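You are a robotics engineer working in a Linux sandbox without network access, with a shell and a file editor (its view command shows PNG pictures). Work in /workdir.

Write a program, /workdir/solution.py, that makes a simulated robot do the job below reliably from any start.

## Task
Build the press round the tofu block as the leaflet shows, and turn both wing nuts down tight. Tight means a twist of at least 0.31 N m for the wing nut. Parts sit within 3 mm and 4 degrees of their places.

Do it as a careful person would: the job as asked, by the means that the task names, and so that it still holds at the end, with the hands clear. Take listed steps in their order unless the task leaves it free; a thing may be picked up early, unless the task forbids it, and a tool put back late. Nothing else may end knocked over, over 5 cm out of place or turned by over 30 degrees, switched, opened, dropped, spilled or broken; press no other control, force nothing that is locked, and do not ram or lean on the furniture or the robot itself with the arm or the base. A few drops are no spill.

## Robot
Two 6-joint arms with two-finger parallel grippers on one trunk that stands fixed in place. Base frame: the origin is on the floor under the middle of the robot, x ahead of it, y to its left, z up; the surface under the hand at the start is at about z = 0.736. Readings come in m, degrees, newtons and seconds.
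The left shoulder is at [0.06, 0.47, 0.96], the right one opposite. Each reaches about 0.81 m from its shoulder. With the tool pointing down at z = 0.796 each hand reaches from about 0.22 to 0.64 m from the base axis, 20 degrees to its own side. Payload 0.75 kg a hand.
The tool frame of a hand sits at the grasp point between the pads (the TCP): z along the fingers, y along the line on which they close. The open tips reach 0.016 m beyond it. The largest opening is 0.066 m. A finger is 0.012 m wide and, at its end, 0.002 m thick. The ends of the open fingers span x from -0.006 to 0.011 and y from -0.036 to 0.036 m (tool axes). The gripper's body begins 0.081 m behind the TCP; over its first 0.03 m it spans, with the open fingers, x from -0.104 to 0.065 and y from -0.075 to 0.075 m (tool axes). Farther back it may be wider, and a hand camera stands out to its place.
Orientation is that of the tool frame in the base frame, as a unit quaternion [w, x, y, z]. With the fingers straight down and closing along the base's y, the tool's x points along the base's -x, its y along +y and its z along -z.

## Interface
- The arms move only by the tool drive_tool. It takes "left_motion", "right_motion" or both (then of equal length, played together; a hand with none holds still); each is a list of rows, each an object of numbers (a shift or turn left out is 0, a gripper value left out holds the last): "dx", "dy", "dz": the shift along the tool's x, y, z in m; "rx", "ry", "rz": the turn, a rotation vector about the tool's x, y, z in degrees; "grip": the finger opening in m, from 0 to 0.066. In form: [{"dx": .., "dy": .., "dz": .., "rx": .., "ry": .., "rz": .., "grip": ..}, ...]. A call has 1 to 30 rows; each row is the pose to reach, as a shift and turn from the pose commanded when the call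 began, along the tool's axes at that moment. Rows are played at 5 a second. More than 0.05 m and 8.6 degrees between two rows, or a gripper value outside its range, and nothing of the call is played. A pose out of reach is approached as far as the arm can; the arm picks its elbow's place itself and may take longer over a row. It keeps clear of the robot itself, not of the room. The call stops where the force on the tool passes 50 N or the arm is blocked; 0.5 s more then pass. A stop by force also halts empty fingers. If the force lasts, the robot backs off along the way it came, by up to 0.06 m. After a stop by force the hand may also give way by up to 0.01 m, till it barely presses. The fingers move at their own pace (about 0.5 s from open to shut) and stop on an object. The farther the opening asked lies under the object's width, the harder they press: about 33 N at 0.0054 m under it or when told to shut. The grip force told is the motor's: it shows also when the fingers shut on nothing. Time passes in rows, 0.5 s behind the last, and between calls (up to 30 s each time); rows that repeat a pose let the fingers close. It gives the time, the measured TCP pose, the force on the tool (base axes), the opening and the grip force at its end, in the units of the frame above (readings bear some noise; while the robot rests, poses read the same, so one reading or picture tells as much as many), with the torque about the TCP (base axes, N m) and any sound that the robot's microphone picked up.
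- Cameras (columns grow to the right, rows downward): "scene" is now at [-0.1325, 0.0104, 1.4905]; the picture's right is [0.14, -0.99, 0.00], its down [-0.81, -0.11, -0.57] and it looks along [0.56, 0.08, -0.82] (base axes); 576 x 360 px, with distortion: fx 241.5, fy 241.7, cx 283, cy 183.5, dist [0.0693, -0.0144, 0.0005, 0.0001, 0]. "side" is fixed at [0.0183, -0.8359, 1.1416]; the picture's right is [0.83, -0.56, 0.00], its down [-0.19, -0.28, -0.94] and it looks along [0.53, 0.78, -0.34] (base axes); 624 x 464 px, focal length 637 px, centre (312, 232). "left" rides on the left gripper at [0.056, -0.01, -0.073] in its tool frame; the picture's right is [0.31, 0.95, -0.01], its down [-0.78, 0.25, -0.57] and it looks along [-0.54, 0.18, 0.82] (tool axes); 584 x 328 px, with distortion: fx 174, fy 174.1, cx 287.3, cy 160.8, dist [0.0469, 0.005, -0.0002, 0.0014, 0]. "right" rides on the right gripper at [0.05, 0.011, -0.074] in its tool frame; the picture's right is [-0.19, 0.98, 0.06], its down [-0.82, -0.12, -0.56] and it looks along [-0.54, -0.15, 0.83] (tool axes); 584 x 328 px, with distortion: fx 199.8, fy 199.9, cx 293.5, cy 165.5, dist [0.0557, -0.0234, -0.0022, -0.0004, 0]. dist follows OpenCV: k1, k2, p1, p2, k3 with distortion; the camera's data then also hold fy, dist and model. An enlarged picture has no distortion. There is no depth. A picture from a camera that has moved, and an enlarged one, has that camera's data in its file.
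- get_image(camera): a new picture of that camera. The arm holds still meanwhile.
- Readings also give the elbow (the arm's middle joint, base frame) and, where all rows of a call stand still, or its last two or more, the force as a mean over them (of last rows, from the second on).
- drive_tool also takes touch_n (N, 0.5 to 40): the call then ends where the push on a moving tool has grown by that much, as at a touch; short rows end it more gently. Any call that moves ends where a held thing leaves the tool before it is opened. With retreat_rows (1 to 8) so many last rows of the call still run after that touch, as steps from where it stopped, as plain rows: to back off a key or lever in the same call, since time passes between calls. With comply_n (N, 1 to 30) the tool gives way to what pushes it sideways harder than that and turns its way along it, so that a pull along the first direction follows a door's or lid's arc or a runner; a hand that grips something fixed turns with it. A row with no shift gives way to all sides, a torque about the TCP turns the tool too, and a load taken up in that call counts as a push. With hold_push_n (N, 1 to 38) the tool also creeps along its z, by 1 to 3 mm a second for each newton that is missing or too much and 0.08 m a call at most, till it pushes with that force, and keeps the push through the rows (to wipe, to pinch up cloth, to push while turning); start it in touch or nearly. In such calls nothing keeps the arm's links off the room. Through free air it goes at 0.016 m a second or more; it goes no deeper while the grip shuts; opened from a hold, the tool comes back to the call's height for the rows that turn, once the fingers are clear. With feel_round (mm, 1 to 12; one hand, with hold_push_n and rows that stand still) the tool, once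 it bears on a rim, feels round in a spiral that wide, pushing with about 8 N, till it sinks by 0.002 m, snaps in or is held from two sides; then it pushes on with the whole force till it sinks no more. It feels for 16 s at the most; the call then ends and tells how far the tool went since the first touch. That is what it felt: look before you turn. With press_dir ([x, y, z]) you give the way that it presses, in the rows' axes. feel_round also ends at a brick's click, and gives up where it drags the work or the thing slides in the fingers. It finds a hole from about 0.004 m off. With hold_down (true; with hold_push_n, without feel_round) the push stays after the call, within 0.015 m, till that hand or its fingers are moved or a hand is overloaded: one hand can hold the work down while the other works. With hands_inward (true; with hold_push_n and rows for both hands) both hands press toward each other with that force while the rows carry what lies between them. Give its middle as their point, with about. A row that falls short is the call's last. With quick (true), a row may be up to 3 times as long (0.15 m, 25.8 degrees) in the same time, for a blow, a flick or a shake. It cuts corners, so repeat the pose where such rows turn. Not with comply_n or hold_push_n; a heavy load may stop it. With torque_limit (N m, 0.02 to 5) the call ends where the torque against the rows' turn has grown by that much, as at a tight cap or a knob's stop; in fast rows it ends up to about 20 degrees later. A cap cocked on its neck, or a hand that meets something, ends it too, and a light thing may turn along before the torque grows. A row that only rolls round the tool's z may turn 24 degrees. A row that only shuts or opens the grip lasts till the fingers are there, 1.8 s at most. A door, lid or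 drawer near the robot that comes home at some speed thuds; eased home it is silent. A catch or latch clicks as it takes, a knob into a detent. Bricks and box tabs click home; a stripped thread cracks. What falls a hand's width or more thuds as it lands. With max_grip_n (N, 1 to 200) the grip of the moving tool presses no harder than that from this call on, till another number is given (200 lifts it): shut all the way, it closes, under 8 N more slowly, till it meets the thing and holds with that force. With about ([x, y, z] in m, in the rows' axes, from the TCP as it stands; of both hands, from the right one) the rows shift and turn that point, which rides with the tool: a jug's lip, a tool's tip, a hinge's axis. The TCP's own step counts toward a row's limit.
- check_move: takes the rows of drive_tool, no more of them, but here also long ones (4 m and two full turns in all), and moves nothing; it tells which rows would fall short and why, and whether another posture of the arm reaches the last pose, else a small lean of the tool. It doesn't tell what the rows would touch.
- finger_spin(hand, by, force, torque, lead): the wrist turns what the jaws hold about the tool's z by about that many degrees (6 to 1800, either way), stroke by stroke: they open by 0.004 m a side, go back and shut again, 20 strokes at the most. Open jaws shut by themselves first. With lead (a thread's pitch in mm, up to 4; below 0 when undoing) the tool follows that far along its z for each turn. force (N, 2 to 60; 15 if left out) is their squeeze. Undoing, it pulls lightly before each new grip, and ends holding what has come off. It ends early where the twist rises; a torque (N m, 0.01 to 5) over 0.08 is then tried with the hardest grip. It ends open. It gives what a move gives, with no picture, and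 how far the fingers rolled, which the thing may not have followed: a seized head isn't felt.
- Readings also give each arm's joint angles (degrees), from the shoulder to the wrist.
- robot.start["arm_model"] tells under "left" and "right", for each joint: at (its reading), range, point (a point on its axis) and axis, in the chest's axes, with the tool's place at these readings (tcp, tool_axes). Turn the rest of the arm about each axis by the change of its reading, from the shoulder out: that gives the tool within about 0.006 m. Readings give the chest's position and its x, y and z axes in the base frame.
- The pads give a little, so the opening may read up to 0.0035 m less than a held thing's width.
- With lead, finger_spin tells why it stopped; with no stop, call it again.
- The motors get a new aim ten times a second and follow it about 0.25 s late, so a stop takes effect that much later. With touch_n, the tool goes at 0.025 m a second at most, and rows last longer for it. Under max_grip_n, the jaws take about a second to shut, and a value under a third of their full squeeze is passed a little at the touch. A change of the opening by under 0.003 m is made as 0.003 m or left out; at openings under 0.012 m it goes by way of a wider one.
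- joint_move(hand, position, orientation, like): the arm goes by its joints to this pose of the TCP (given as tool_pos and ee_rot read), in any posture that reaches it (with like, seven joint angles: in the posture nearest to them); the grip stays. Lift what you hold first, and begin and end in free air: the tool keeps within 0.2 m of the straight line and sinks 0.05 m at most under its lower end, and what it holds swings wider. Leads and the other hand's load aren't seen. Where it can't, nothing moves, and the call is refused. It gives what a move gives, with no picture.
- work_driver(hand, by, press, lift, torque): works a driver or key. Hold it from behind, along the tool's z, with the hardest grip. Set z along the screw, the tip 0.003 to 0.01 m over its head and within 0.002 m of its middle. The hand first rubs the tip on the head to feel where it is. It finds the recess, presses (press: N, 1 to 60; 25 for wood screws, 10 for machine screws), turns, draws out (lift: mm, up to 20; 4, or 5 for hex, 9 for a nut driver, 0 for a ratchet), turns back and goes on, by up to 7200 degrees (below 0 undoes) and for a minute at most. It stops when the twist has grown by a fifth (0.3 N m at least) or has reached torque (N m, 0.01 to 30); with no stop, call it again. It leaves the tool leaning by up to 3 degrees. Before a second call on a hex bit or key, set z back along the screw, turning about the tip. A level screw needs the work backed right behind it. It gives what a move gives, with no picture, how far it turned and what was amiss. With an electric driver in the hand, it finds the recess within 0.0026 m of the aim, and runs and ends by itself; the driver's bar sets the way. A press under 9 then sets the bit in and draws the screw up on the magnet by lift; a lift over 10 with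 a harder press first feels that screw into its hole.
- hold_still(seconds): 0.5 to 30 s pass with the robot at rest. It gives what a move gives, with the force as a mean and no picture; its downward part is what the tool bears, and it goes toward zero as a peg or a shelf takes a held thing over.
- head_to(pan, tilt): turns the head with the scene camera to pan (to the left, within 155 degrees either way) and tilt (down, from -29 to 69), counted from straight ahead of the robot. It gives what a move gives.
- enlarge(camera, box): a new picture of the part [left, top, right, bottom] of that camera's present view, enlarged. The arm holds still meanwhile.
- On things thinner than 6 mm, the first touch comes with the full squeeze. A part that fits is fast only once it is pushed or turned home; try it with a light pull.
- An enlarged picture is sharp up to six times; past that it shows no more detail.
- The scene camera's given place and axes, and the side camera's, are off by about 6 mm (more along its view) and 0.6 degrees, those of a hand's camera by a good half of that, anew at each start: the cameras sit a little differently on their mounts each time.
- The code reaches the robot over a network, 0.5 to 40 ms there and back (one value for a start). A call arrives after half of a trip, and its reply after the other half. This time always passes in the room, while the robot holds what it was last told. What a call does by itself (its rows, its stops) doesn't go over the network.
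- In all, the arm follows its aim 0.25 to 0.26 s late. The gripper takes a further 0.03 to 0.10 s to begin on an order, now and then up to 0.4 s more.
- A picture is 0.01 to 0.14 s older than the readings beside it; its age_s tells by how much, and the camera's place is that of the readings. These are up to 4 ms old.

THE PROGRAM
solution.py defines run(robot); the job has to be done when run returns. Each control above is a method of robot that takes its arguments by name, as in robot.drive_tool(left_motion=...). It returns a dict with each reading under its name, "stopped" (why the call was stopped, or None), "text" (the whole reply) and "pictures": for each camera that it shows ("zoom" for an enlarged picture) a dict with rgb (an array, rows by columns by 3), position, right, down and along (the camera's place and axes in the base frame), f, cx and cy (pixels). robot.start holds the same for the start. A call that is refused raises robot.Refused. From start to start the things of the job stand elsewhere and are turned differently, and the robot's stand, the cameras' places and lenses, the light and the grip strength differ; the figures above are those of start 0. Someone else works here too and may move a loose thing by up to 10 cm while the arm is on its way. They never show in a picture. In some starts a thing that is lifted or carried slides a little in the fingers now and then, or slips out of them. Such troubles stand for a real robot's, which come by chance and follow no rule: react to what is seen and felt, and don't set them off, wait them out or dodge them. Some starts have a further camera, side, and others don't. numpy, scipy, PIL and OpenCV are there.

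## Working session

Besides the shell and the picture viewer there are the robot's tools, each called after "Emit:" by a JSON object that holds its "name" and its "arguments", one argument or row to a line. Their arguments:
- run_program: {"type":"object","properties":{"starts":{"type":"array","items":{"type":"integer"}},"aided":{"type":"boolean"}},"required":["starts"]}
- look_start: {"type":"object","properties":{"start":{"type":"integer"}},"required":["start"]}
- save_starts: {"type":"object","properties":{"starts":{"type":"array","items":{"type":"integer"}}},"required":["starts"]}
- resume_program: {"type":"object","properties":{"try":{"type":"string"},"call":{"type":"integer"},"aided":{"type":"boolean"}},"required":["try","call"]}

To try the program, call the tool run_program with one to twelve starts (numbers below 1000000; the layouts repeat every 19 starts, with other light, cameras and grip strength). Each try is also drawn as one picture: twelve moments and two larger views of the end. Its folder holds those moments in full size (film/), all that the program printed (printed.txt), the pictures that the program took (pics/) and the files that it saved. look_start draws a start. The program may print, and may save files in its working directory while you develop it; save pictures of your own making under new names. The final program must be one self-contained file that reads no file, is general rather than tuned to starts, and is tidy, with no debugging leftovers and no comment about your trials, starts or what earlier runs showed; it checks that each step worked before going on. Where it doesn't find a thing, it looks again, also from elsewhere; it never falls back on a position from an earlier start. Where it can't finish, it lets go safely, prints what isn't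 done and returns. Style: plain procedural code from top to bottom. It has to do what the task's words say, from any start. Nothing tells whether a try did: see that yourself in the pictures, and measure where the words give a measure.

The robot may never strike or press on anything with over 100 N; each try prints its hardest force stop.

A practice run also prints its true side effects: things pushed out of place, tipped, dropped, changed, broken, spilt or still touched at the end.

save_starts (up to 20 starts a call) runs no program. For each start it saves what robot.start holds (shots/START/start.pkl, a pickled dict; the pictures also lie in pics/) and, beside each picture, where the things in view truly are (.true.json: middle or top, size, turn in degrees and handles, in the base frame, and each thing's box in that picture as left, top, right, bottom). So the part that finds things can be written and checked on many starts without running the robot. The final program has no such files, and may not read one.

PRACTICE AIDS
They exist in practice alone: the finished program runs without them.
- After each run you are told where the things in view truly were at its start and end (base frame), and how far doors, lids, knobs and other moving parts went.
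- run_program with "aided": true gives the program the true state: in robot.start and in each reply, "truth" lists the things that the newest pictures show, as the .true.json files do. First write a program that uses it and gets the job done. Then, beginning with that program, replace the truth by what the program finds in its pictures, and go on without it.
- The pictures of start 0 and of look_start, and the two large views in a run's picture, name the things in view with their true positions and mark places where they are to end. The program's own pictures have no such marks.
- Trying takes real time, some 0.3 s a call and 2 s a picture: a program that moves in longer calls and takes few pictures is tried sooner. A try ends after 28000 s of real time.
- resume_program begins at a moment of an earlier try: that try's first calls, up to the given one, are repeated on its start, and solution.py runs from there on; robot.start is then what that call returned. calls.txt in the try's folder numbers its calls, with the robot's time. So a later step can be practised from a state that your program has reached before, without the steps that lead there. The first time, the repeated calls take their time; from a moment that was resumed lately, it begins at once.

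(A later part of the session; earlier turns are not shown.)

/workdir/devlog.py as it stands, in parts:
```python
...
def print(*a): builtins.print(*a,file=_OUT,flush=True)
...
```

```bash
cd /workdir; cat src/h_plan.py src/i_steps.py
```

```text
# ---------------------------------------------------------------- choosing grips and ways

# Ways to pinch a part, in mm: turns of the closing line, width, places along and across that line, heights of the
# fingertips, top of the faces.
PINCHES = {"tofu": [([0], 50, 0, (0, 10, 20, 32, 44), (12, 18, 24), 38)],
           "dish": [([90], 3, 71, (0, 12, 24), (6, 7.5), 12), ([0], 3, 39, (0, 28, 56), (6, 7.5), 12)],
           "narrow side": [([0], 12, 0, (0, 20, 40, 52), (7, 11), 20), ([90], 11.25, 79.4, (0,), (12.5, 14), 20)],
           "wide end": [([0], 12, 0, (0, 10, 20, 47), (26, 32), 40)],
           "wide side": [([0], 12, 0, (0, 20, 40, 52), (25, 30, 32), 40)],
           "narrow end": [([0], 12, 0, (0, 10, 20, 47), (7, 11), 20)],
           "plate": [([0], 24, 0, (0, 14, 27), (17, 22, 25), 33)],
           "bar": [([0], 28, 0, (0, 20, 45, 80, 108), (5, 9, 12), 18)],
           "collar": [(range(0, 180, 15), 21, 0, (0,), (4, 6), 10)],
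           "nut": [([-20, 0, 20], 16, 0, (0,), (4, 6), 10), ([90], WING_SPAN, 0, (0,), (9,), 20)]}
DRAG_SPOTS = {"bar": [(x, 0, BAR - 2) for x in (-ROD_X, ROD_X)], "collar": [(0, 0, COLLAR - 2)],
              "plate": [(x, y, 12) for x in (-48, 0, 48) for y in (-21, 21)], "nut": [(0, 0, HUB)]}
TILTS, LEANS = (0, 12, 24, 34, 42, 48), (0, 7, 15, 22, 29, 36, 42)
SAFE_OFFSET = {"tofu": 12, "plate": 25}
FINGERTIP = np.r_[2.7, 0, TIP] * MM


def both_signs(values):
    return sorted({sign * value for value in values for sign in (-1, 1)})


def combinations(*choices):
    return np.array(list(itertools.product(*choices)), float).T


def pinch_poses(tips, spin, tilt, lean, flip):
    """Tool poses with the fingertips at these points, tilted about the closing line and leaning across it."""
    poses = np.tile(np.eye(4), (len(spin), 1, 1))
    poses[:, :3, :3] = (Rotation.from_euler("ZYX", np.c_[spin, 180 + tilt, lean] * DEG)
                        * Rotation.from_rotvec(np.outer(flip * DEG, Z))).as_matrix()
    poses[:, :3, 3] = tips
    return poses @ shift(-FINGERTIP)


def grips_on(part):
    """Poses of the tool in the part's frame with their widths and costs. A board pinched askew settles square."""
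    kind, size = part["kind"], part["shape"]["size"]
    families, safe = [], SAFE_OFFSET.get(kind, 45)
    for spins, width, aside, places, heights, top in PINCHES[kind]:
        side, place, tilt, lean, spin, height, flip = combinations(
            *(both_signs(values) for values in ((aside,), places, TILTS, LEANS if len(places) > 1 else (0,))),
            spins, heights, (0, 180))
        tips = Rotation.from_rotvec(np.outer(spin * DEG, Z)).apply(np.c_[place, side, height]) * size
        depth = top - height - width / 2 * abs(np.tan(lean * DEG)) * np.cos(tilt * DEG) + 5 * abs(np.sin(tilt * DEG))
        cost = (0.6 * (tilt / 45) ** 2 + (lean / 10) ** 2 + np.minimum((place / safe) ** 2, 1.5)
                + 0.05 * (height - heights[0]) + 6 * ramp(depth, 6, 1) ** 2)
        balanced = (abs(place) < 1.2 * safe) & (kind != "dish") & ((lean == 0) | (kind != "tofu"))
        coaxial = shift(X * FINGERTIP * (width == WING_SPAN))
        families.append(subset(dict(
            pose=pinch_poses(tips, spin, tilt, lean, flip) @ coaxial,
            settled=pinch_poses(tips, spin, tilt, lean * (width != BOARD), flip) @ coaxial,
            placing=(tilt == 0) & (width == WING_SPAN) if kind == "nut" else balanced & (abs(lean) < 10),
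            balanced=balanced, width=width * size + 0 * cost, depth=depth * size, cost=cost), depth > 1))
    return {name: np.concatenate([family[name] for family in families]) for name in families[0]}


def subset(grips, which):
    return {name: values[which] for name, values in grips.items()}


def obstacles(cell, *but):
    """What a hand has to keep clear of. Guards keep it well off the tofu's top and out from under the bar."""
    guards = [dict(shape=cell["shapes"][part["kind"] + " guard"], pose=part["pose"])
              for part in cell["built"] if part["kind"] in ("tofu", "bar") and not among(part, but)]
    return [body for body in cell["parts"] + cell["fixtures"] if not among(body, but)] + guards


def reach_costs(arm, poses):
    joints = joints_for(arm, poses)
    costs = (ramp(joints[..., 2], 55 * DEG, 26 * DEG) ** 2 + ramp(joints[..., 4], 35 * DEG, 14 * DEG) ** 2
             + ramp(abs(joints[..., 5]), 150 * DEG, 168 * DEG) + 0.5 * ramp(joints[..., 1], 66 * DEG, 69 * DEG))
    return np.where(within_limits(joints), costs, np.inf)


def room_costs(arm, poses, openings, bodies, wanted):
    """What it costs that the hand has less than the wanted room; room under the fingertips counts threefold."""
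    rooms = np.zeros(len(poses))
    for opening in np.unique(openings):
        own = poses[openings == opening]
        shape = gripper_shape(min(opening, OPEN), arm["mount"][:3, 3])
        room = gaps(shape, own, bodies, wanted)
        tight = (room > 0) & (room < wanted)
        room[tight] = np.minimum(3 * room[tight], gaps(shape, shift(Z * 4 * MM) @ own[tight], bodies, wanted))
        rooms[openings == opening] = np.minimum(room, 3 * (lowest(shape, own) - TABLE))
    return np.where(rooms > 0, 4 * ramp(rooms, wanted, 0) ** 2, np.inf)


def hand_costs(arm, poses, openings, bodies, wanted, hover=HOVER):
    """How hard it is for the arm to come down to these poses with the wanted room round its hand; inf if it can't."""
    costs = np.maximum(reach_costs(arm, poses), reach_costs(arm, shift(Z * hover) @ poses))
    reached = np.isfinite(costs)
    costs[reached] += room_costs(arm, poses[reached], np.broadcast_to(openings, costs.shape)[reached], bodies, wanted)
    return costs


def openings_for(widths):
    return np.clip(widths + np.c_[[26, 16, 8]] * MM, 0.013, OPEN)


def pick_options(cell, arm, part, grips):
    """The grips by which the arm can take the part, each with its opening, the best first."""
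    bodies = obstacles(cell, part) if part["kind"] == "dish" else obstacles(cell)
    openings = openings_for(grips["width"])
    costs = np.array([hand_costs(arm, part["pose"] @ grips["pose"], opening, bodies, 7 * MM) for opening in openings])
    grips = dict(grips, cost=grips["cost"] + costs.min(0), opening=np.choose(costs.argmin(0), openings))
    return subset(grips, np.argsort(grips["cost"])[:np.isfinite(grips["cost"]).sum()])


def place_costs(cell, arm, part, aims, grips):
    """For each aim (a pose for the part, how far above it must hover, a cost) and grip, how hard it is to get there."""
    return np.array([aim["cost"] + hand_costs(arm, aim["pose"] @ grips["settled"], grips["width"] + 4 * MM,
                                              obstacles(cell, part), 5 * MM, aim["hover"]) for aim in aims])


def placing_grips(cell, arm, part, aims, grips):
    grips = subset(grips, grips["placing"])
    _, firsts, same = np.unique(grips["settled"], axis=0, return_index=True, return_inverse=True)
    grips["cost"] = grips["cost"] + place_costs(cell, arm, part, aims, subset(grips, firsts)).min(0)[same.ravel()]
    return subset(grips, np.argsort(grips["cost"])[:np.isfinite(grips["cost"]).sum()])


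def free_motions(cell, group, keep_clear=()):
    """Motions over the table that would leave these parts at a free spot."""
    origin = group[0]["pose"][:3, 3]
    places = np.mgrid[0.28:0.66:0.025, -0.55:0.56:0.025, 0:1].reshape(3, -1).T + Z * origin[2]
    turns = [turn(Z * yaw * DEG, origin) for yaw in range(-90, 91, 15)]
    places = places[np.linalg.norm(places - origin, axis=1) < (0.75 if group[0]["kind"] == "nut" else 0.3)]
    motions = np.array([shift(place - origin) @ yaw for place in places for yaw in turns])
    for part in group:
        spots = motions @ part["pose"]
        far = (spots[:, 0, :3] @ part["shape"]["corners"].T).max(1) + spots[:, 0, 3]
        motions = motions[(far < 0.68) & (gaps(part["shape"], spots, obstacles(cell, *group) + list(keep_clear)) > 0.02)]
    return motions


def slide_track(origin, motions):
    """The motions on the way to these, for a slide in which the origin goes straight."""
    start = shift(origin)
    return np.array([[twist(whole * share, origin) for share in np.linspace(0, 1, 9)[1:]]
                     for whole in (difference(start, motion @ start) for motion in motions)]).reshape(-1, 8, 4, 4)


def staging_plan(cell, group, motions, onward):
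    """The best way to give the parts one of these motions by the last of them; onward is what each motion costs."""
    best, part = dict(cost=np.inf), group[-1]
    origin, others = group[0]["pose"][:3, 3], obstacles(cell, *group)
    shifts = (motions @ np.r_[origin, 1])[:, :3] - origin
    costs = onward + 3 * np.linalg.norm(shifts, axis=1) + 0.5 * (1 - motions[:, 0, 0])
    good = np.argsort(costs)[:600]
    tracks, costs = slide_track(origin, motions[good]) @ part["pose"], costs[good]
    room = gaps(part["shape"], tracks.reshape(-1, 4, 4), others).reshape(-1, 8)
    slides = room.min(1, initial=1) > min(8 * MM, gaps(part["shape"], [part["pose"]], others)[0])
    for arm in cell["arms"] if len(good) else []:
        options = pick_options(cell, arm, part, grips_on(part))
        for grip in (subset(options, number) for number in range(min(len(options["cost"]), 80))):
            tools = tracks @ [between(grip["pose"], grip["settled"], share) for share in np.linspace(0, 1, 9)[1:]]
            totals = grip["cost"] + costs + np.where(slides, 0, 0.7 if grip["balanced"] else np.inf)
            few = np.argsort(totals + reach_costs(arm, tools[:, -1]))[:8]
            if totals[few].min() < best["cost"]:
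                on_way = hand_costs(arm, tools[few].reshape(-1, 4, 4), grip["opening"], others, 7 * MM).reshape(-1, 8)
                sliding_too = slides[few] & (on_way.max(1) < on_way[:, -1] + 1 + grip["cost"])
                totals = grip["cost"] + costs[few] + np.where(
                    sliding_too, on_way.max(1), on_way[:, -1] + (0.7 if grip["balanced"] else np.inf))
                if totals.min() < best["cost"]:
                    best = dict(cost=totals.min(), arm=arm, part=part, grip=grip, group=group,
                                slide=sliding_too[totals.argmin()], tools=tools[few[totals.argmin()]],
                                spot=tracks[few[totals.argmin()], -1])
    return best


def with_dish(cell, part):
    """The part, and its dish if it lies on one."""
    return [part] + [dish for dish in parts_of(cell, "dish")
                     if part["kind"] == "tofu" and length((dish["pose"] - part["pose"])[:3, 3]) < 0.035]


def retake_costs(arm, part, grips, motions, others):
    """For each motion of the part, how hard it would be afterwards to take it by the best of these grips."""
    result = np.full(len(motions), np.inf)
    for number in range(min(len(grips["cost"]), 12)):
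        tool, openings = part["pose"] @ grips["pose"][number], openings_for(grips["width"][number])[:, 0]
        cost = grips["cost"][number] + room_costs(arm, np.array([tool] * 3), openings, [part], 7 * MM).min()
        open_yet = result > cost + reach_costs(arm, motions @ tool) + 0.3
        result[open_yet] = np.minimum(result[open_yet],
                                      cost + hand_costs(arm, motions[open_yet] @ tool, openings[0], others, 0.015))
    return result


def plan_transfer(cell, part, aims):
    """How to take the part: straight to one of its aims, or first to a spot where it can be gripped better."""
    group, grips = with_dish(cell, part), grips_on(part)
    placings = [(arm, placing_grips(cell, arm, part, aims, grips)) for arm in cell["arms"]]
    plans = [dict(cost=np.inf)]
    for arm, placing in placings:
        options = pick_options(cell, arm, part, placing)
        plans += [dict(cost=cost, arm=arm, part=part, grip=subset(options, 0)) for cost in options["cost"][:1]]
    detour = 2 if part["kind"] == "tofu" else 1.2
    if cheapest(plans)["cost"] > detour:
        motions = free_motions(cell, group)
        onward = [retake_costs(arm, part, placing, motions, obstacles(cell, *group)) for arm, placing in placings]
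        plans.append(staging_plan(cell, group, motions, detour + np.min(onward, 0)))
        if cheapest(plans)["cost"] > 8:
            above = motions @ shift(part["pose"][:3, 3] + Z * HOVER) @ turn(Y * np.pi)
            onward = np.min([reach_costs(arm, above) for arm in cell["arms"]], 0)
            onward[np.linalg.norm((above - part["pose"])[:, :2, 3], axis=1) < 0.05] = np.inf
            plans += [staging_plan(cell, group, motions, 8 + onward), drag_plan(cell, part)]
    return cheapest(plans)


def touch_poses(arm, spot):
    """Poses of the tool, reaching out from the shoulder, in which a corner of the shut fingertips touches that spot."""
    bearing = np.arctan2(*(spot - arm["shoulder"])[1::-1]) / DEG
    spin, tilt, flip = combinations(bearing + np.r_[-25, 0, 25], (10, 18, 25, 32, 39, 45, 52, 58), (0, 180))
    poses = pinch_poses(spot, spin, -tilt, 0 * tilt, flip)
    poses[:, :3, 3] += 5 * MM * poses[:, :3, 0] * np.sign(poses[:, 2:3, 0])
    return poses


def drag_plan(cell, part):
    """How to draw a part nearer with the shut fingertips pressed on its top."""
    plans, others = [], obstacles(cell, part)
    spots = np.array(DRAG_SPOTS.get(part["kind"], []), float).reshape(-1, 3) * part["shape"]["size"]
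    for arm, spot, aside in itertools.product(cell["arms"], carry_points(part["pose"], spots), (-40, -20, 0, 20, 40)):
        tools = touch_poses(arm, spot)
        motion = shift(carry_points(turn(Z * aside * DEG), 0.06 * unit((arm["shoulder"] - spot) * [1, 1, 0])))
        costs = sum(hand_costs(arm, poses, 0.0, others, 7 * MM, 0.015) for poses in (tools, motion @ tools)) / 2
        costs += 7 + abs(aside) / 40 + 4 * ramp(gaps(part["shape"], [motion @ part["pose"]], others), 0.015, 0)
        plans.append(dict(cost=costs.min(), arm=arm, part=part, tool=tools[costs.argmin()], drag=motion))
    return cheapest(plans)


def cheapest(plans):
    return min(plans, key=lambda plan: plan["cost"], default=dict(cost=np.inf))


def raised(arm, joints, level):
    """The joints with the tool lifted to that height over the table, drawn in where the reach needs it."""
    pose = shift(Z * max(0, TABLE + level - true_pose(arm, joints)[2, 3])) @ arm_frames(arm, joints)[-1]
    wrist = carry_points(pose, -HAND * Z) - arm["shoulder"]
    excess = max(0, length(wrist[:2]) - np.sqrt(0.601 ** 2 - wrist[2] ** 2))
    return np.clip(solve_joints(arm, shift(-unit(wrist * [1, 1, 0]) * excess) @ pose), LOWEST, HIGHEST)


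def clear_path(cell, arm, goal):
    """The lowest way to these joints on which the hand and its load keep clear of everything."""
    hand = gripper_shape(max(arm["opening"], arm["grip"]), arm["mount"][:3, 3])
    loads = [(hand, np.eye(4))] + ([(arm["held"]["shape"], arm["hold"])] if arm["held"] else [])
    bodies = obstacles(cell, arm["held"])
    for level in np.arange(0.03, 0.31, 0.03):
        path = [raised(arm, arm["joints"], level), raised(arm, goal, level), goal]
        poses = np.array([true_pose(arm, joints) for joints in np.linspace(path[0], path[1], 30)])
        if all(min(gaps(shape, poses @ hold, bodies).min(), lowest(shape, poses @ hold).min() - TABLE) > 0.014
               for shape, hold in loads):
            break
    return path


def travel(cell, arm, goal):
    follow(cell, [(arm, clear_path(cell, arm, goal))], 0.02 if arm["held"] else 0.03)
    forget_error(arm, LOCAL)


def parked_joints(arm):
    return solve_joints(arm, shift((0.26, 0.62 * np.sign(arm["shoulder"][1]), TABLE + 0.28)) @ turn(Y * np.pi))


def park(cell, *but):
    """Takes the arms out of the head's view and out of each other's way."""
    for arm in cell["arms"]:
        if not among(arm, but) and length(arm["joints"] - parked_joints(arm)) > 10 * DEG:
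            travel(cell, arm, parked_joints(arm))


# ---------------------------------------------------------------- taking a part and setting it down

def grip_force(part):
    return 5 if part["kind"] == "tofu" else 200


def part_ends(part):
    return np.array([-X, X]) * 0.8 * part["shape"]["corners"][:, 0].max()


def load_ends(arm):
    return carry_points(arm["hold"], part_ends(arm["held"]))


def see_load(cell, arm, factor=1):
    """Sees how the load sits in the fingers now; factor widens the search. Tells whether it was seen."""
    part, tool = arm["held"], hand_pose(arm)
    if part["kind"] == "tofu":
        part["shape"] = finished(tofu_shape(np.clip(arm["opening"] / cell["size"], 40, 50)), cell["size"])
    part["pose"] = tool @ arm["hold"]
    spread = factor * np.r_[1.5 * MM, 0.5 * MM, 1.5 * MM, 1 * DEG, 2.5 * DEG, 0.7 * DEG]
    seen = arm["opening"] > 1.5 * MM and look(cell, arm, part, spread, tool[:3, :3], carry_points(tool, Z * 0.012))
    arm["hold"] = inverse(hand_pose(arm)) @ part["pose"]
    return seen


def look_at_lying(cell, arm, part, far, angle):
    """Sees where a part lies. Its turn doesn't show if it is round, and is then left as it was."""
    before = part["pose"]
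    if not look(cell, arm, part, [far, far, 0, 0, 0, angle]):
        raise Failed(f"the {part['kind']} is not where it was")
    if part["kind"] == "collar":
        part["pose"] = shift(part["pose"][:3, 3] - before[:3, 3]) @ before


def close_round(cell, arm, part, grip, force):
    """Comes down from above the part and shuts the fingers on it."""
    goal, tips = part["pose"] @ grip["pose"], FINGERTIP + np.array([-Y, Y]) * grip["opening"] / 2
    for _ in range(2):
        line_up(cell, arm, shift(Z * min(grip["depth"] + 8 * MM, HOVER - 3 * MM)) @ goal, tips, 1.5 * MM)
        step_to(cell, arm, shift(Z * 5 * MM) @ goal, tips)
        sink(cell, arm, goal, tips, 1.2 * MM)
        centre(cell, arm, goal, tips, 1.2 * MM, 0.5)
        miss = difference(hand_pose(arm), goal)
        if length(miss[:3]) < 4 * MM:
            break
    else:
        raise Failed(f"the fingers did not get round the {part['kind']}")
    set_grip(cell, arm, 0, force)
    print('   pick miss', miss / U6, 'opening', arm["opening"] / MM, 'of', grip["width"] / MM)
    if arm["opening"] < 0.8 * grip["width"] - 4 * MM:
        raise Failed(f"the fingers missed the {part['kind']}")
    arm.update(held=part, hold=inverse(hand_pose(arm)) @ part["pose"], taken_from=part["pose"])


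def take_hold(cell, arm, part, grip, force):
    park(cell, arm)
    arm["grip"] = grip["opening"]
    travel(cell, arm, joints_for(arm, shift(Z * HOVER) @ part["pose"] @ grip["pose"]))
    look_at_lying(cell, arm, part, 3 * MM, 3 * DEG)
    if not len(pick_options(cell, arm, part, subset(grip, None))["cost"]):
        raise Failed(f"the {part['kind']} has shifted")
    close_round(cell, arm, part, grip, force)


def check_load(cell, arm, factor=1):
    """Looks at the load, and fails if it has slid so far that the fingers barely have it."""
    if not see_load(cell, arm, factor):
        raise Failed(f"the {arm['held']['kind']} is not seen in the fingers")
    if carry_points(inverse(arm["hold"]), FINGERTIP)[2] > arm["shallowest"]:
        raise Failed(f"the {arm['held']['kind']} has slid in the fingers")


def pick_up(cell, arm, part, grip):
    take_hold(cell, arm, part, grip, grip_force(part))
    arm["hold"] = inverse(grip["settled"]) @ grip["pose"] @ arm["hold"]
    arm["shallowest"] = carry_points(grip["pose"], FINGERTIP)[2] + 0.5 * grip["depth"] + 2 * MM
    rise(cell, arm)
    forget_error(arm, LOCAL, 3)
    check_load(cell, arm, 2)


def let_go(cell, arm, hover=HOVER):
    """Opens the fingers as far as there is room, and draws them off along their faces."""
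    part, pose = arm["held"], hand_pose(arm)
    if part:
        part.update(pose=pose @ arm["hold"], shape=cell["shapes"].get(part["kind"], part["shape"]))
    openings = np.clip(arm["opening"] + np.r_[9, 26, 16, 12, 7] * MM, 0.013, OPEN)
    set_grip(cell, arm, openings[room_costs(arm, np.array([pose] * 5), openings, obstacles(cell), 0.012).argmin()])
    arm["held"] = None
    print('      opened', arm['opening'] / MM)
    move_straight(cell, arm, shift(hover * (Z - pose[2, 1] * pose[:3, 1])) @ pose, 5 * MM)
    forget_error(arm, LOCAL, 3)


def set_down(cell, arm, spot):
    goal, ends = spot @ inverse(arm["hold"]), load_ends(arm)
    travel(cell, arm, np.clip(joints_for(arm, shift(Z * HOVER) @ goal), LOWEST, HIGHEST))
    step_to(cell, arm, shift(Z * 8 * MM) @ goal, ends)
    sink(cell, arm, goal, ends)
    let_go(cell, arm)


def put_away(cell, arm, near):
    """Stands the load at a free spot near that pose, or the tofu on its dish; else puts it back where it was."""
    part = arm["held"]
    part["pose"] = near = level_pose(np.r_[near[:2, 3], TABLE], yaw_of(near))
    if part["kind"] == "tofu":
        spots = np.array([dish["pose"] @ level_pose(Z * DISH_FLOOR * MM, yaw)
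                          for dish in parts_of(cell, "dish") for yaw in (0, np.pi)]).reshape(-1, 4, 4)
    else:
        spots = free_motions(cell, [part]) @ near
    costs = hand_costs(arm, spots @ inverse(arm["hold"]), arm["opening"] + 0.02, obstacles(cell, part), 7 * MM)
    costs += 30 * np.linalg.norm((spots - near)[:, :3, 3], axis=1) + 3 * np.linalg.norm((spots - near)[:, :3, 0], axis=1)
    spot = spots[costs.argmin()] if np.isfinite(costs).any() else arm["taken_from"]
    set_down(cell, arm, spot)
    part["pose"] = twist(difference(spot, part["pose"]) * [1, 1, 0, 0, 0, 1], spot[:3, 3]) @ spot


def stage(cell, plan):
    """Slides or carries a part to another spot on the table."""
    arm, part, grip, spot = plan["arm"], plan["part"], plan["grip"], plan["spot"]
    if plan["slide"]:
        take_hold(cell, arm, part, grip, min(grip_force(part), 20))
        part.setdefault("home", part["pose"])
        offsets = [inverse(part["pose"]) @ other["pose"] for other in plan["group"]]
        follow(cell, [(arm, joints_for(arm, shift(Z * MM) @ plan["tools"]))], 6 * MM, False)
        let_go(cell, arm)
        set_poses(plan["group"], twist(difference(spot, part["pose"]) * [1, 1, 0, 0, 0, 1], spot[:3, 3]) @ spot @ offsets)
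    else:
        pick_up(cell, arm, part, grip)
        put_away(cell, arm, spot)
    review(cell)


def press_on(cell, arm, part, tool):
    """Presses the shut fingertips on the part, in that pose of the tool."""
    park(cell, arm)
    arm["grip"], touch = 0.0, inverse(part["pose"]) @ tool
    travel(cell, arm, joints_for(arm, shift(Z * 0.015) @ tool))
    look_at_lying(cell, arm, part, 3 * MM, 3 * DEG)
    goal = part["pose"] @ touch
    line_up(cell, arm, shift(Z * 7 * MM) @ goal, [FINGERTIP], 1.5 * MM)
    sink(cell, arm, goal, [FINGERTIP], -2 * MM)
    step_to(cell, arm, hand_pose(arm), [FINGERTIP], False, 0.027 * length((goal[:3, 3] - arm["shoulder"])[:2]) ** 2)
    print('   pressing', difference(goal, hand_pose(arm)) / U6, cell['robot'].last[arm['side'] + '_contact_force'])


def drag(cell, plan):
    arm, part = plan["arm"], plan["part"]
    press_on(cell, arm, part, plan["tool"])
    path = straight_path(arm, plan["drag"] @ hand_pose(arm))
    follow(cell, [(arm, path + np.eye(6)[1] * 1.2 * DEG)], 4 * MM, False)
    part["pose"] = plan["drag"] @ part["pose"]
    rise(cell, arm)
    review(cell)
```

```bash
cd /workdir; cat src/j_base.py src/k_build.py src/d_search.py
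```

```text
# ---------------------------------------------------------------- bringing the base within reach

def rod_grip(cell, arm, poses):
    """The best grip low on the nearer rod for taking the base through these poses, and its cost."""
    base = cell["base"]
    end = np.sign(base["pose"][:3, 0] @ Y * arm["shoulder"][1])
    grips = pinch_poses(np.r_[end * ROD_X, 0, 45] * cell["size"],
                        *combinations(range(0, 360, 10), (25, 35, 45, 52), [0], (0, 180))) @ shift(Z * 8 * MM)
    costs = sum(hand_costs(arm, pose @ grips, 0.036, obstacles(cell, base) + [dict(base, pose=pose)], 0.012)
                for pose in poses)
    return grips[costs.argmin()], costs.min()


def base_track(cell, goal):
    return np.array([between(cell["base"]["pose"], goal, share) for share in np.linspace(0, 1, 9)])


def best_stand(cell):
    """Where both arms reach over the base best, with the fewest parts in the way there."""
    base, options = cell["base"], []
    yaw = np.sign(yaw_of(base["pose"])) * 90 * DEG
    for y in np.arange(-0.07, 0.011, 0.005):
        track = base_track(cell, level_pose(cell["front"] + (0.126, y, 0), yaw))
        blockers = [part for part in cell["parts"][1:] if gaps(base["shape"], track[1:], [part]).min() < 8 * MM]
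        options.append((len(blockers) + 30 * abs(y + 0.035), track, blockers))
    return min(options, key=lambda option: option[0])[1:]


def pull_base(cell):
    base = cell["base"]
    track, blockers = best_stand(cell)
    for part in blockers:
        group = with_dish(cell, part)
        motions = free_motions(cell, group, [dict(base, pose=pose) for pose in track])
        plan = staging_plan(cell, group, motions, 0)
        print('ASIDE', part['kind'], plan['cost'])
        if not np.isfinite(plan["cost"]):
            raise Failed(f"the {part['kind']} is in the base's way")
        stage(cell, plan)
    grips = []
    for arm in cell["arms"]:
        grip, cost = rod_grip(cell, arm, track[::2])
        if not np.isfinite(cost):
            raise Failed("the rods can't be reached")
        grips.append(grip)
        arm["grip"] = 0.036
        travel(cell, arm, joints_for(arm, shift(Z * HOVER) @ base["pose"] @ grip))
        if not look(cell, arm, base, [3 * MM, 3 * MM, 0, 0, 0, 2 * DEG]):
            raise Failed("the base is not where it was")
        move_straight(cell, arm, base["pose"] @ grip, 8 * MM)
        set_grip(cell, arm, 0, 15)
    follow(cell, [(arm, joints_for(arm, track[1:] @ grip)) for arm, grip in zip(cell["arms"], grips)], 6 * MM, False)
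    for arm, grip in zip(cell["arms"], grips):
        print(difference(hand_pose(arm), track[-1] @ grip) / U6)
    base["pose"] = shift(np.mean([difference(track[-1] @ grip, hand_pose(arm))[:3] * [1, 1, 0]
                                  for arm, grip in zip(cell["arms"], grips)], 0)) @ track[-1]
    for arm in cell["arms"]:
        set_grip(cell, arm, 0.036)
        rise(cell, arm)
    if not look(cell, cell["arms"][1], base, [6 * MM, 6 * MM, 0, 0, 0, 3 * DEG]):
        raise Failed("the base did not follow")
    cell["pulled"] = True


# ---------------------------------------------------------------- building the press

# In the leaflet's order: a part's places on the base (x, y, z in mm, and its turn), how far above them it starts to
# engage, and the boards that it has to line up with.
STEPS = {"tofu": ([(0, 0, BED, 0)], 0, ()),
         "narrow side": ([(0, y, DECK, 0) for y in (-SIDE_Y, SIDE_Y)], 0, ()),
         "wide end": ([(x, 0, DECK, 90) for x in (-END_X, END_X)], 20, ("narrow side",)),
         "wide side": ([(0, y, DECK + 20, 0) for y in (-SIDE_Y, SIDE_Y)], 20, ("wide end",)),
         "narrow end": ([(x, 0, DECK + 40, 90) for x in (-END_X, END_X)], 20, ("wide side",)),
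         "plate": ([(0, 0, BED + TOFU, 0)], 18, ("wide side", "narrow end")),
         "bar": ([(0, 0, BED + TOFU + PLATE, 0)], 40, ()),
         "collar": ([(x, 0, BED + TOFU + PLATE + BAR, 0) for x in (-ROD_X, ROD_X)], 22, ()),
         "nut": ([(x, 0, BED + TOFU + PLATE + BAR + COLLAR, 0) for x in (-ROD_X, ROD_X)], 12, ())}
TOLERANCES = {"tofu": 1.8 * MM, "narrow side": 1.3 * MM, "wide end": 2 * MM}


def free_places(cell, kind):
    return [place for place in STEPS[kind][0] if all(part["place"] != place for part in cell["built"])]


def place_pose(cell, place):
    return cell["base"]["pose"] @ level_pose(np.array(place[:3]) * cell["size"], place[3] * DEG)


def seat_pose(cell, kind, place):
    """Where a part is lowered. This follows the boards that are there; the first boards land clear of the bed."""
    seat = shift(outward(cell, place) * 2 * MM * (kind == "narrow side")) @ place_pose(cell, place)
    posts = carry_points(cell["base"]["pose"], np.array(box_corners((-END_X, -SIDE_Y, 0), (END_X, SIDE_Y, 0))[::2])
                         * cell["size"]) * [1, 1, 0] + Z * seat[2, 3]
    rates, moves = [], []
    for board in (part for part in cell["built"] if part["kind"] in STEPS[kind][2]):
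        own = place_pose(cell, board["place"])
        motion = twist(offset_from(board["pose"], own), own[:3, 3])
        for post in posts:
            on_board, on_seat = (abs(carry_points(inverse(pose), post)[1]) < 5 * MM for pose in (own, seat))
            if on_board and (on_seat or kind == "plate"):
                rates.append(np.c_[X, Y, np.cross(Z, post - seat[:3, 3])][:2])
                moves.append((carry_points(motion, post) - post)[:2])
    if rates:
        x, y, yaw = np.linalg.lstsq(np.concatenate(rates), np.concatenate(moves))[0]
        seat = twist(np.r_[x, y, 0, 0, 0, yaw], seat[:3, 3]) @ seat
    return seat


def aims_for(cell, kind):
    """The ways in which a part may be put into a free place, each with a cost."""
    turns = [turn(Z * yaw * DEG) for yaw in range(0, 360, {"collar": 90, "nut": 30}.get(kind, 180))]
    return [dict(place=place, turn=yaw, pose=place_pose(cell, place) @ yaw, hover=approach(cell, kind, place)[0, 2], cost=0)
            for place in free_places(cell, kind) for yaw in turns]


def outward(cell, place):
    return cell["base"]["pose"][:3, :3] @ unit(np.r_[place[:2], 0])


def approach(cell, kind, place):
    """The shifts from a seat at which a part stops on its way in. The lowest boards come down wide of the tofu."""
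    entry = STEPS[kind][1]
    stops = [(52, 9), (entry + 10, 4)] if place[2] == DECK else [(entry + 18, 0), (entry + 9, 0)]
    return np.array(stops + [(entry + 3, 0)]) @ [Z, outward(cell, place)] * cell["size"]


def lower_into(cell, arm, pose, height):
    """Lowers the load to that height over the pose. Where it catches, it is rubbed round, lifted and tried again.

    A wide end is not rubbed, as that would roll the loose boards under it over.
    """
    goal, ends = pose @ inverse(arm["hold"]), load_ends(arm)
    aim = goal
    for offset in np.r_[np.zeros((3, 3)), ring_ways(4)[[0, 2, 1, 3]] * 1.2 * MM, [0 * Z]]:
        caught = sink(cell, arm, aim, ends, height + 0.5 * MM)
        if caught < height + 2.5 * MM:
            return True
        steer(cell, arm, goal, ends, 0, 1.2 * MM * (arm["held"]["kind"] != "wide end"))
        print('      rub', difference(goal, hand_pose(arm)) / U6)
        if height_over(arm, goal, ends) > caught - 1.5 * MM:
            aim = shift(offset) @ goal
            line_up(cell, arm, shift(Z * (caught + 2.5 * MM)) @ aim, ends, 0.8 * MM, False)
    return False


def best_aim(cell, arm, width):
    part = arm["held"]
    aims = aims_for(cell, part["kind"])
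    costs = place_costs(cell, arm, part, aims, dict(settled=inverse(arm["hold"])[None], width=width))[:, 0]
    if not np.isfinite(costs.min()):
        raise Failed(f"the {part['kind']} sits badly in the fingers")
    if part["kind"] == "nut":
        costs += [0.5 * joints_for(arm, aim["pose"] @ inverse(arm["hold"]))[5] for aim in aims]
    print('   aim', aims[costs.argmin()]['place'], costs.min())
    return aims[costs.argmin()]


def bring_over(cell, arm, aim, stops):
    """Takes the load to one stop over its seat after the other, by sight."""
    for stop in stops:
        check_load(cell, arm)
        seat = seat_pose(cell, arm["held"]["kind"], aim["place"]) @ aim["turn"]
        line_up(cell, arm, shift(stop) @ seat @ inverse(arm["hold"]), load_ends(arm),
                0.7 * MM + 0.15 * length(stop - stops[-1]))
    return seat


def settle(cell, arm, place):
    """Slides the load, which rests on its seat, exactly into its place and lets go. Checks that it sits there."""
    part = arm["held"]
    kind = part["kind"]
    if kind in TOLERANCES and see_load(cell, arm):
        goal = turned_like(place_pose(cell, place), part["pose"]) @ inverse(arm["hold"])
        if abs(level_misses(arm, goal, load_ends(arm))).max() > 3.5 * MM:
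            step_to(cell, arm, goal, load_ends(arm), False)
        centre(cell, arm, goal, load_ends(arm), 0.45 * TOLERANCES[kind], 1)
    let_go(cell, arm, 0.055)
    if not look(cell, arm, part, np.r_[[1.5 * MM] * 3, 2 * DEG, DEG, DEG], part["pose"][:3, :3]):
        raise Failed(f"the {kind} is not in its place")
    seat = place_pose(cell, place)
    offset = offset_from(part["pose"], seat)
    print('   PLACED', kind, offset / U6)
    if carry_points(part["pose"], part_ends(part))[:, 2].max() > seat[2, 3] + 3 * MM or length(offset[:3]) > 0.015:
        raise Failed(f"the {kind} does not sit down in its place")
    part.update(place=place, pose=twist(offset * [1, 1, 0, 0, 0, 1], seat[:3, 3]) @ seat)


def seat_part(cell, arm, aim, seat):
    """Lowers the load into the seat, draws it to the true place once it has engaged, and sets it down there."""
    if STEPS[arm["held"]["kind"]][2]:
        if not lower_into(cell, arm, seat, 5.5 * MM):
            return False
        seat = place_pose(cell, aim["place"]) @ aim["turn"]
        centre(cell, arm, seat @ inverse(arm["hold"]), load_ends(arm), 1.2 * MM, 0.5)
    if not lower_into(cell, arm, seat, 0):
        return False
    settle(cell, arm, aim["place"])
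    return True


def put_in(cell, arm, grip):
    part = arm["held"]
    aim = best_aim(cell, arm, grip["width"])
    stops = approach(cell, part["kind"], aim["place"])
    travel(cell, arm, joints_for(arm, shift(stops[0]) @ aim["pose"] @ inverse(arm["hold"])))
    for _ in range(2):
        seat = bring_over(cell, arm, aim, stops[1:])
        if start_nut(cell, arm, aim) if part["kind"] == "nut" else seat_part(cell, arm, aim, seat):
            cell["built"].append(part)
            return
    raise Failed(f"the {part['kind']} does not go into its place")


def astray(cell, part):
    """How far the farther end of a built part is from its place."""
    seat, ends = turned_like(place_pose(cell, part["place"]), part["pose"]), part_ends(part)
    return np.linalg.norm(carry_points(part["pose"], ends) - carry_points(seat, ends), axis=1).max()


def unbuild(cell, part):
    """Counts the part and all that rests on it as not built. Tells whether that can be, which a nut on top forbids."""
    later = list(STEPS)[list(STEPS).index(part["kind"]) + 1:]
    on_top = [other for other in cell["built"] if other["kind"] in later
              and (part["kind"] != "collar" or other["place"][0] == part["place"][0])]
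    free = all(other["kind"] != "nut" for other in on_top)
    cell["built"] = [other for other in cell["built"] if not (free and among(other, on_top + [part]))]
    return free


def inspect(cell):
    """Measures the press part by part, with the arms away. A part that has left its place is looked for."""
    park(cell)
    base, press = cell["base"], press_parts(cell)
    views = [scene_view(cell, carry_points(base["pose"], 1.1 * base["shape"]["corners"]))]
    if not refit(cell, views, press, 2 * MM, 1.5 * DEG):
        raise Failed("the press is not where it was")
    fit(views, press, [sliding(part, 0.7 * MM, 0.6 * DEG) for part in press], loose_parts(cell))
    for part in [part for part in cell["built"][::-1] if part["match"] < 0.8 and part["seen"] > 40]:
        faint, angle = part["match"] < 0.5, 15 if part["kind"] == "nut" else 1.5
        print('  DOUBT', part['kind'], part['match'], part['seen'])
        if not refit(cell, views, [part], 2 * MM, angle * DEG) and faint and unbuild(cell, part):
            cell["parts"] = [other for other in cell["parts"] if other is not part]
            raise Failed(f"the {part['kind']} has left its place")


def best_grip(cell, part, which):
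    """The best plan for taking the part where it is by a grip with that property."""
    grips, plans = grips_on(part), []
    for arm in cell["arms"]:
        options = pick_options(cell, arm, part, subset(grips, grips[which]))
        plans += [dict(cost=cost, arm=arm, grip=subset(options, 0)) for cost in options["cost"][:1]]
    return cheapest(plans)


def straighten(cell):
    """Measures the press, and sets right the lowest parts for as long as nothing holds them in their places."""
    for lap in range(4):
        inspect(cell)
        print('  INSPECT', *['%s %.2f %s' % (p['kind'][::7], p['match'], (offset_from(p['pose'], place_pose(cell, p['place'])) / U6)[[0, 1, 5]]) for p in cell['built']])
        movable = cell["built"][:3] if len(cell["built"]) < 5 else cell["built"][:1] * (len(cell["built"]) == 5)
        strays = [part for part in movable if astray(cell, part) > TOLERANCES[part["kind"]] * (1 + 0.2 * lap)]
        plan = best_grip(cell, strays[0], "placing") if strays else dict(cost=np.inf)
        if not np.isfinite(plan["cost"]):
            return
        print('ADJUST', strays[0]['kind'], '%.1f' % plan['cost'], plan['arm']['side'], gd(plan['grip']))
        take_hold(cell, plan["arm"], strays[0], plan["grip"], grip_force(strays[0]))
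        settle(cell, plan["arm"], strays[0]["place"])


def clear_press(cell):
    """Takes off whatever lies on the press without being in a place, from the top down."""
    for part in sorted(loose_parts(cell), key=lambda part: -centre_of(part)[2]):
        if centre_of(part)[2] > TABLE + DECK * MM and gaps(part["shape"], [part["pose"]], press_parts(cell))[0] < 0.025:
            plan = best_grip(cell, part, "balanced")
            if not np.isfinite(plan["cost"]):
                raise Failed(f"the {part['kind']} can't be taken off the press")
            print('CLEAR', part['kind'], '%.1f' % plan['cost'], plan['arm']['side'], gd(plan['grip']))
            pick_up(cell, plan["arm"], part, plan["grip"])
            put_away(cell, plan["arm"], part["pose"])


def build_in(cell, kind):
    clear_press(cell)
    straighten(cell)
    for _ in range(5):
        aims = aims_for(cell, kind)
        plan = cheapest(plan_transfer(cell, part, aims) for part in parts_of(cell, kind) if not among(part, cell["built"]))
        if not np.isfinite(plan["cost"]):
            raise Failed(f"no hand can take the {kind} where it is")
        print('PLAN', plan['part']['kind'], '%.1f' % plan['cost'], plan['arm']['side'], gd(plan['grip']) if 'grip' in plan else 'DRAG', (plan['slide'], difference(plan['part']['pose'], plan['spot']) / U6) if 'spot' in plan else '')
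        if "drag" in plan:
            drag(cell, plan)
        elif "spot" in plan:
            stage(cell, plan)
        else:
            pick_up(cell, plan["arm"], plan["part"], plan["grip"])
            put_in(cell, plan["arm"], plan["grip"])
            return
    raise Failed(f"the {kind} could not be brought within reach")


# ---------------------------------------------------------------- searching for parts

def covered_by(view, bodies):
    """The pixels that these bodies cover."""
    mask = np.zeros(view["valid"].shape, np.uint8)
    for body in bodies:
        for solid in body["shape"]["solids"]:
            pixels, depth = project(view, carry_points(body["pose"], solid["corners"]))
            if (depth > 0.005).sum() > 2:
                cv2.fillConvexPoly(mask, cv2.convexHull(pixels[depth > 0.005].round().astype(np.int32)), 1)
    return cv2.dilate(mask, np.ones((3, 3), np.uint8)) > 0


def values_at(view, image, points):
    pixels = (project(view, points)[0] + 0.5).clip(0, np.array(image.shape[::-1]) - 1).astype(int)
    return image[pixels[..., 1], pixels[..., 0]]


def likely_poses(view, shape, rest, area, known):
    """Poses in which the shape's outline would suit the colours in the view, with their scores.

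    rest is how it lies and how high, area is (x from, x to, y from, y to), and known bodies may hide it.
    """
    bisector = shape["face1"] + shape["face2"]
    paint = shape["paint"][0]
    usable = np.flatnonzero(bisector.any(1) & (shape["paint"] == paint) & (shape["trust"] == 1))
    some = np.random.default_rng(0).permutation(usable)[:140]
    radius = np.linalg.norm(shape["core"][some], axis=1).max()
    step = np.clip(radius / 8, 2 * MM, 4 * MM)
    edge = shape["core"][some] + shape["radius"][some, None] * bisector[some]
    inner, outer = edge - 0.5 * step * bisector[some], edge + 0.8 * step * bisector[some]
    covered = covered_by(view, known + view.get("hiding", []))
    fresh = view["paints"][..., paint] * view["valid"] * ~covered
    painted, bare = fresh + 0.55 * covered, 1 - fresh
    places = np.mgrid[area[0]:area[1]:step, area[2]:area[3]:step, 0:1].reshape(3, -1).T
    middle = carry_points(rest, inner.mean(0))
    places = places[values_at(view, cv2.dilate(fresh, np.ones((15, 15), np.uint8)), places + middle * Z) > 0.4]
    poses, scores = [], []
    for yaw in np.arange(0, np.pi if abs(rest[2, 2]) > 0.9 else 2 * np.pi, step / radius):
        pose = turn(Z * yaw) @ shift(-middle * [1, 1, 0]) @ rest
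        cover = values_at(view, painted, places[:, None] + carry_points(pose, inner[:14])).mean(1)
        best = np.argsort(-cover)[:400]
        spots = places[best[cover[best] > 0.45]][:, None]
        inside, outside = spots + carry_points(pose, inner), spots + carry_points(pose, outer)
        sight = (inside - view["pose"][:3, 3]) @ pose[:3, :3]
        rim = (sight * shape["face1"][some]).sum(2) * (sight * shape["face2"][some]).sum(2) < 0
        suits = values_at(view, painted, inside) * (0.3 + 0.7 * values_at(view, bare, outside))
        score = (suits * rim).sum(1) / (rim.sum(1) + 1)
        for best in np.argsort(-score)[:12]:
            poses.append(shift(spots[best, 0]) @ pose)
            scores.append(score[best])
    return [(scores[i], poses[i]) for i in np.argsort(scores)[::-1] if scores[i] > 0.35]


def same_place(pose, other, radius):
    turned = np.sqrt(max(0, 1 - (pose[:3, 0] @ other[:3, 0]) ** 2)) + length(pose[:3, 2] - other[:3, 2])
    return length(pose[:3, 3] - other[:3, 3]) + turned * radius < 0.1 * radius + 9 * MM


def search(views, shape, rests, area, known, tries=6):
    """The bodies of this shape that the views seem to show, the likeliest first."""
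    guesses = [guess for view in views for rest in rests for guess in likely_poses(view, shape, rest, area, known)]
    radius = np.linalg.norm(shape["core"], axis=1).max()
    tried, found = [], []
    for score, pose in sorted(guesses, key=lambda guess: -guess[0]):
        if len(tried) < tries and not any(same_place(pose, other, radius) for other in tried):
            tried.append(pose)
            body = dict(shape=shape, pose=pose)
            fit(views, [body], [sliding(body, 3 * MM, 4 * MM / radius)], known)
            body["merit"] = 0.75 * body["match"] + 0.25 * score
            found.append(body)
    return sorted(found, key=lambda body: -body["merit"])
```

```bash
cd /workdir; ls runs | tail -12; for s in 19 20 21 22 23 24 25 26 27; do echo == $s; grep -m7 -E "^      grip|pick miss.* of [45]" runs/025_start$s/out.txt | cut -c1-110 | awk '{printf "%s | ", $0} END {print ""}' | sed 's/  */ /g' | cut -c1-330; done; cat /tmp/n.py; cat o.sh; cat ed.py
```

```text
024_start5
024_start7
024_start8
025_start19
025_start20
025_start21
025_start22
025_start23
025_start24
025_start25
025_start26
025_start27
== 19
 grip 45.5 4.2 | grip 45.5 3.5 | grip 45.5 3.8 | grip 45.5 4.3 | grip 45.5 3.5 | grip 45.5 4.0 | pick miss [-0.2 -0.2 -1.4 -0. -0.5 -0.1] opening 45.5 of 51.5587022380614 | 
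== 20
 grip 49.0 2.9 | grip 49.0 3.0 | grip 49.0 3.0 | grip 49.0 2.2 | grip 48.599999999999994 2.8 | grip 48.599999999999994 2.6 | pick miss [-0.8 -0.2 2.9 -0.2 0.4 0.1] opening 48.599999999999994 of 53.91102976274266 | 
== 21
 grip 42.7 3.5 | grip 42.8 3.7 | grip 42.8 3.1 | grip 42.8 4.2 | grip 42.8 3.5 | grip 42.8 3.2 | pick miss [ 0.9 -0.1 -0.1 0. -0.2 -0. ] opening 42.8 of 48.12860012784009 | 
== 22
 grip 49.9 5.1 | grip 49.9 4.3 | grip 49.9 4.1 | grip 49.9 3.3 | grip 48.0 4.6 | grip 47.6 3.4 | pick miss [-0. -0.4 1.9 -0.3 -0.1 -0.2] opening 47.6 of 51.38270823502147 | 
== 23
 grip 46.6 4.1 | grip 46.6 4.4 | grip 46.6 4.2 | grip 46.6 4.0 | grip 46.6 4.0 | grip 46.6 4.4 | pick miss [-0.1 -0. 0.7 0.5 -0. -0.1] opening 46.6 of 52.666321213636245 | 
== 24
 grip 44.699999999999996 4.0 | grip 44.699999999999996 3.5 | grip 44.699999999999996 4.0 | grip 44.699999999999996 3.3 | grip 44.699999999999996 3.5 | grip 44.699999999999996 3.4 | pick miss [ 0.1 0. -1.3 -0.3 -0.2 -0. ] opening 44.699999999999996 of 50.52629227744276 | 
== 25
 grip 45.1 2.6 | grip 45.1 3.1 | grip 45.1 2.4 | grip 45.1 2.9 | grip 45.1 3.4 | grip 45.1 3.3 | pick miss [ 0.8 0.6 3. -0.3 -0.3 0.1] opening 45.1 of 49.69389061222399 | 
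== 26
 grip 45.6 3.9 | grip 45.6 3.9 | grip 45.6 3.9 | grip 45.6 4.1 | grip 45.6 3.9 | grip 45.6 3.7 | pick miss [ 0.1 0.4 -0.9 -0.2 -0.3 -0.1] opening 45.6 of 51.714212046461355 | 
== 27
 grip 44.2 3.6 | grip 44.2 3.4 | grip 44.2 4.0 | grip 44.2 4.3 | grip 44.2 3.9 | grip 44.2 3.6 | pick miss [ 0.7 0. -0. 0. -0.2 0.2] opening 44.2 of 49.92363283649582 | 
def run(robot):
    import traceback
    t0=time.time(); cell=None
    try:
        cell=begin(robot); attempt(cell,pull_base); park(cell)
        STEPS['plate']=(STEPS['plate'][0],0,())
        global straighten; straighten=inspect
        for kind in ('tofu','plate','bar','collar','nut'):
            while free_places(cell,kind):
                attempt(cell,build_in,kind)
                if kind=='nut': print('DOWN',attempt(cell,turn_down,cell['built'][-1],2.2*MM))
                park(cell); save(cell)
        nuts=cell['built'][-2:]
        for lap in range(6):
            r=[]
            for nut in nuts: r.append(attempt(cell,turn_down,nut,-(0.3+1.0*lap)*MM)); print('TURNED',r[-1]); park(cell); save(cell)
            if all(t and a<8*DEG for a,t in r): break
    except Exception as e: print(traceback.format_exc()); say('EXC',repr(e)[:200])
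    say('built',cell and len(cell['built']),'real %.0f'%(time.time()-t0),'troubles',open('out.txt').read().count('Trouble'))
# o.sh run_start [from-pattern-call] : condensed out.txt
sed -e 's/views [0-9. ]*hand \[[^]]*\]//' -e 's/  */ /g' -e 's/\[ /[/g' -e 's/\. / /g' -e 's/np.True_/slide/;s/np.False_/carry/;s/array//' runs/$1/out.txt | cut -c1-${W:-170}
def sub(f,a,b,n=1):
    import glob
    f=glob.glob('/workdir/src/'+f+'*')[0] if len(f)==1 else f
    s=open(f).read(); assert a in s,(f,a); assert n==0 or s.count(a)==1,(f,a,s.count(a)); open(f,'w').write(s.replace(a,b))
def func(f,name,new):
    import glob,re
    f=glob.glob('/workdir/src/'+f+'*')[0] if len(f)==1 else f
    s=open(f).read(); m=re.search(r'^def %s\(.*?\n(?=\n\n|\n?\Z)'%name,s,re.S|re.M); assert m,(f,name)
    open(f,'w').write(s[:m.start()]+new.strip('\n')+'\n'+s[m.end():] if new else s[:m.start()]+s[m.end()+2:])
```

```bash
cd /workdir; cat dev.py | head -30; python - <<'E'
import pickle
K={}
for s in range(19,28):
    f=open(f'/workdir/runs/025_start{s}/log.pkl','rb'); r=pickle.load(f)[2]
    K[tuple(r['left_tool_pos'])+tuple(r['pictures']['scene']['position'])]=s
print(K)
open('/workdir/which.py','w').write('WHICH=%r\ndef which(robot): return WHICH.get(tuple(robot.start["left_tool_pos"])+tuple(robot.start["pictures"]["scene"]["position"]))\n'%K)
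E
```

```text
import pickle, numpy as np, json, glob, os
from PIL import Image
def loadlog(run):
    out=[]
    with open(f'{run}/log.pkl','rb') as f:
        while True:
            try: out.append(pickle.load(f))
            except EOFError: break
    return out
def loadpic(path):
    p=json.load(open(path.replace('.png','.json')))
    p={k:(np.array(v) if isinstance(v,list) else v) for k,v in p.items()}
    p['rgb']=np.array(Image.open(path).convert('RGB')); return p
import cv2
def loadsrc(*names):
    G={}
    exec(compile(''.join(open(f).read() for f in sorted(glob.glob('/workdir/src/*.py')) if not names or os.path.basename(f)[0] in names),'SRC','exec'),G)
    return G
NAME={'press base':'base','tofu block':'tofu','narrow side board':'narrow side','wide side board':'wide side','narrow end board':'narrow end','wide end board':'wide end','pressing plate':'plate','cross bar':'bar','press collar':'collar','wing nut':'nut'}
def overlay(G,view,bodies,others=(),up=2,crop=None):
    im=cv2.resize(view['rgb'],None,fx=up,fy=up,interpolation=cv2.INTER_CUBIC)
    s=G['visible_samples'](view,list(bodies),list(others)+view.get('hiding',[]),4)
    for p,c in zip(s['pixel'],s['crease']):
        q=((p+0.5)*up-0.5).round().astype(int)
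        im[max(q[1],0):q[1]+1+(up>1),max(q[0],0):q[0]+1+(up>1)]=(0,255,255) if c else (255,0,255)
    return im
def montage(ims,cols,path):
    h=max(i.shape[0] for i in ims); w=max(i.shape[1] for i in ims)
    M=np.zeros((h*((len(ims)+cols-1)//cols),w*cols,3),np.uint8)
    for k,i in enumerate(ims): M[(k//cols)*h:(k//cols)*h+i.shape[0],(k%cols)*w:(k%cols)*w+i.shape[1]]=i
{(0.3342, 0.1125, 0.976, np.float64(-0.1184), np.float64(-0.0143), np.float64(1.5131)): 19, (0.4187, 0.7667, 0.9509, np.float64(-0.119), np.float64(-0.0011), np.float64(1.5096)): 20, (0.3301, 0.1263, 1.0151, np.float64(-0.1169), np.float64(-0.0041), np.float64(1.5141)): 21, (0.3077, 0.1756, 1.0792, np.float64(-0.1301), np.float64(0.011), np.float64(1.4935)): 22, (0.3635, 0.2062, 1.0353, np.float64(-0.1372), np.float64(-0.0161), np.float64(1.4865)): 23, (0.37, 0.1939, 0.9924, np.float64(-0.1313), np.float64(0.015), np.float64(1.4928)): 24, (0.3251, 0.1377, 1.0037, np.float64(-0.1389), np.float64(-0.0194), np.float64(1.4857)): 25, (0.2772, 0.0847, 1.0842, np.float64(-0.1347), np.float64(-0.0211), np.float64(1.4906)): 26, (0.336, 0.1088, 0.9862, np.float64(-0.1207), np.float64(-0.0106), np.float64(1.5076)): 27}
```

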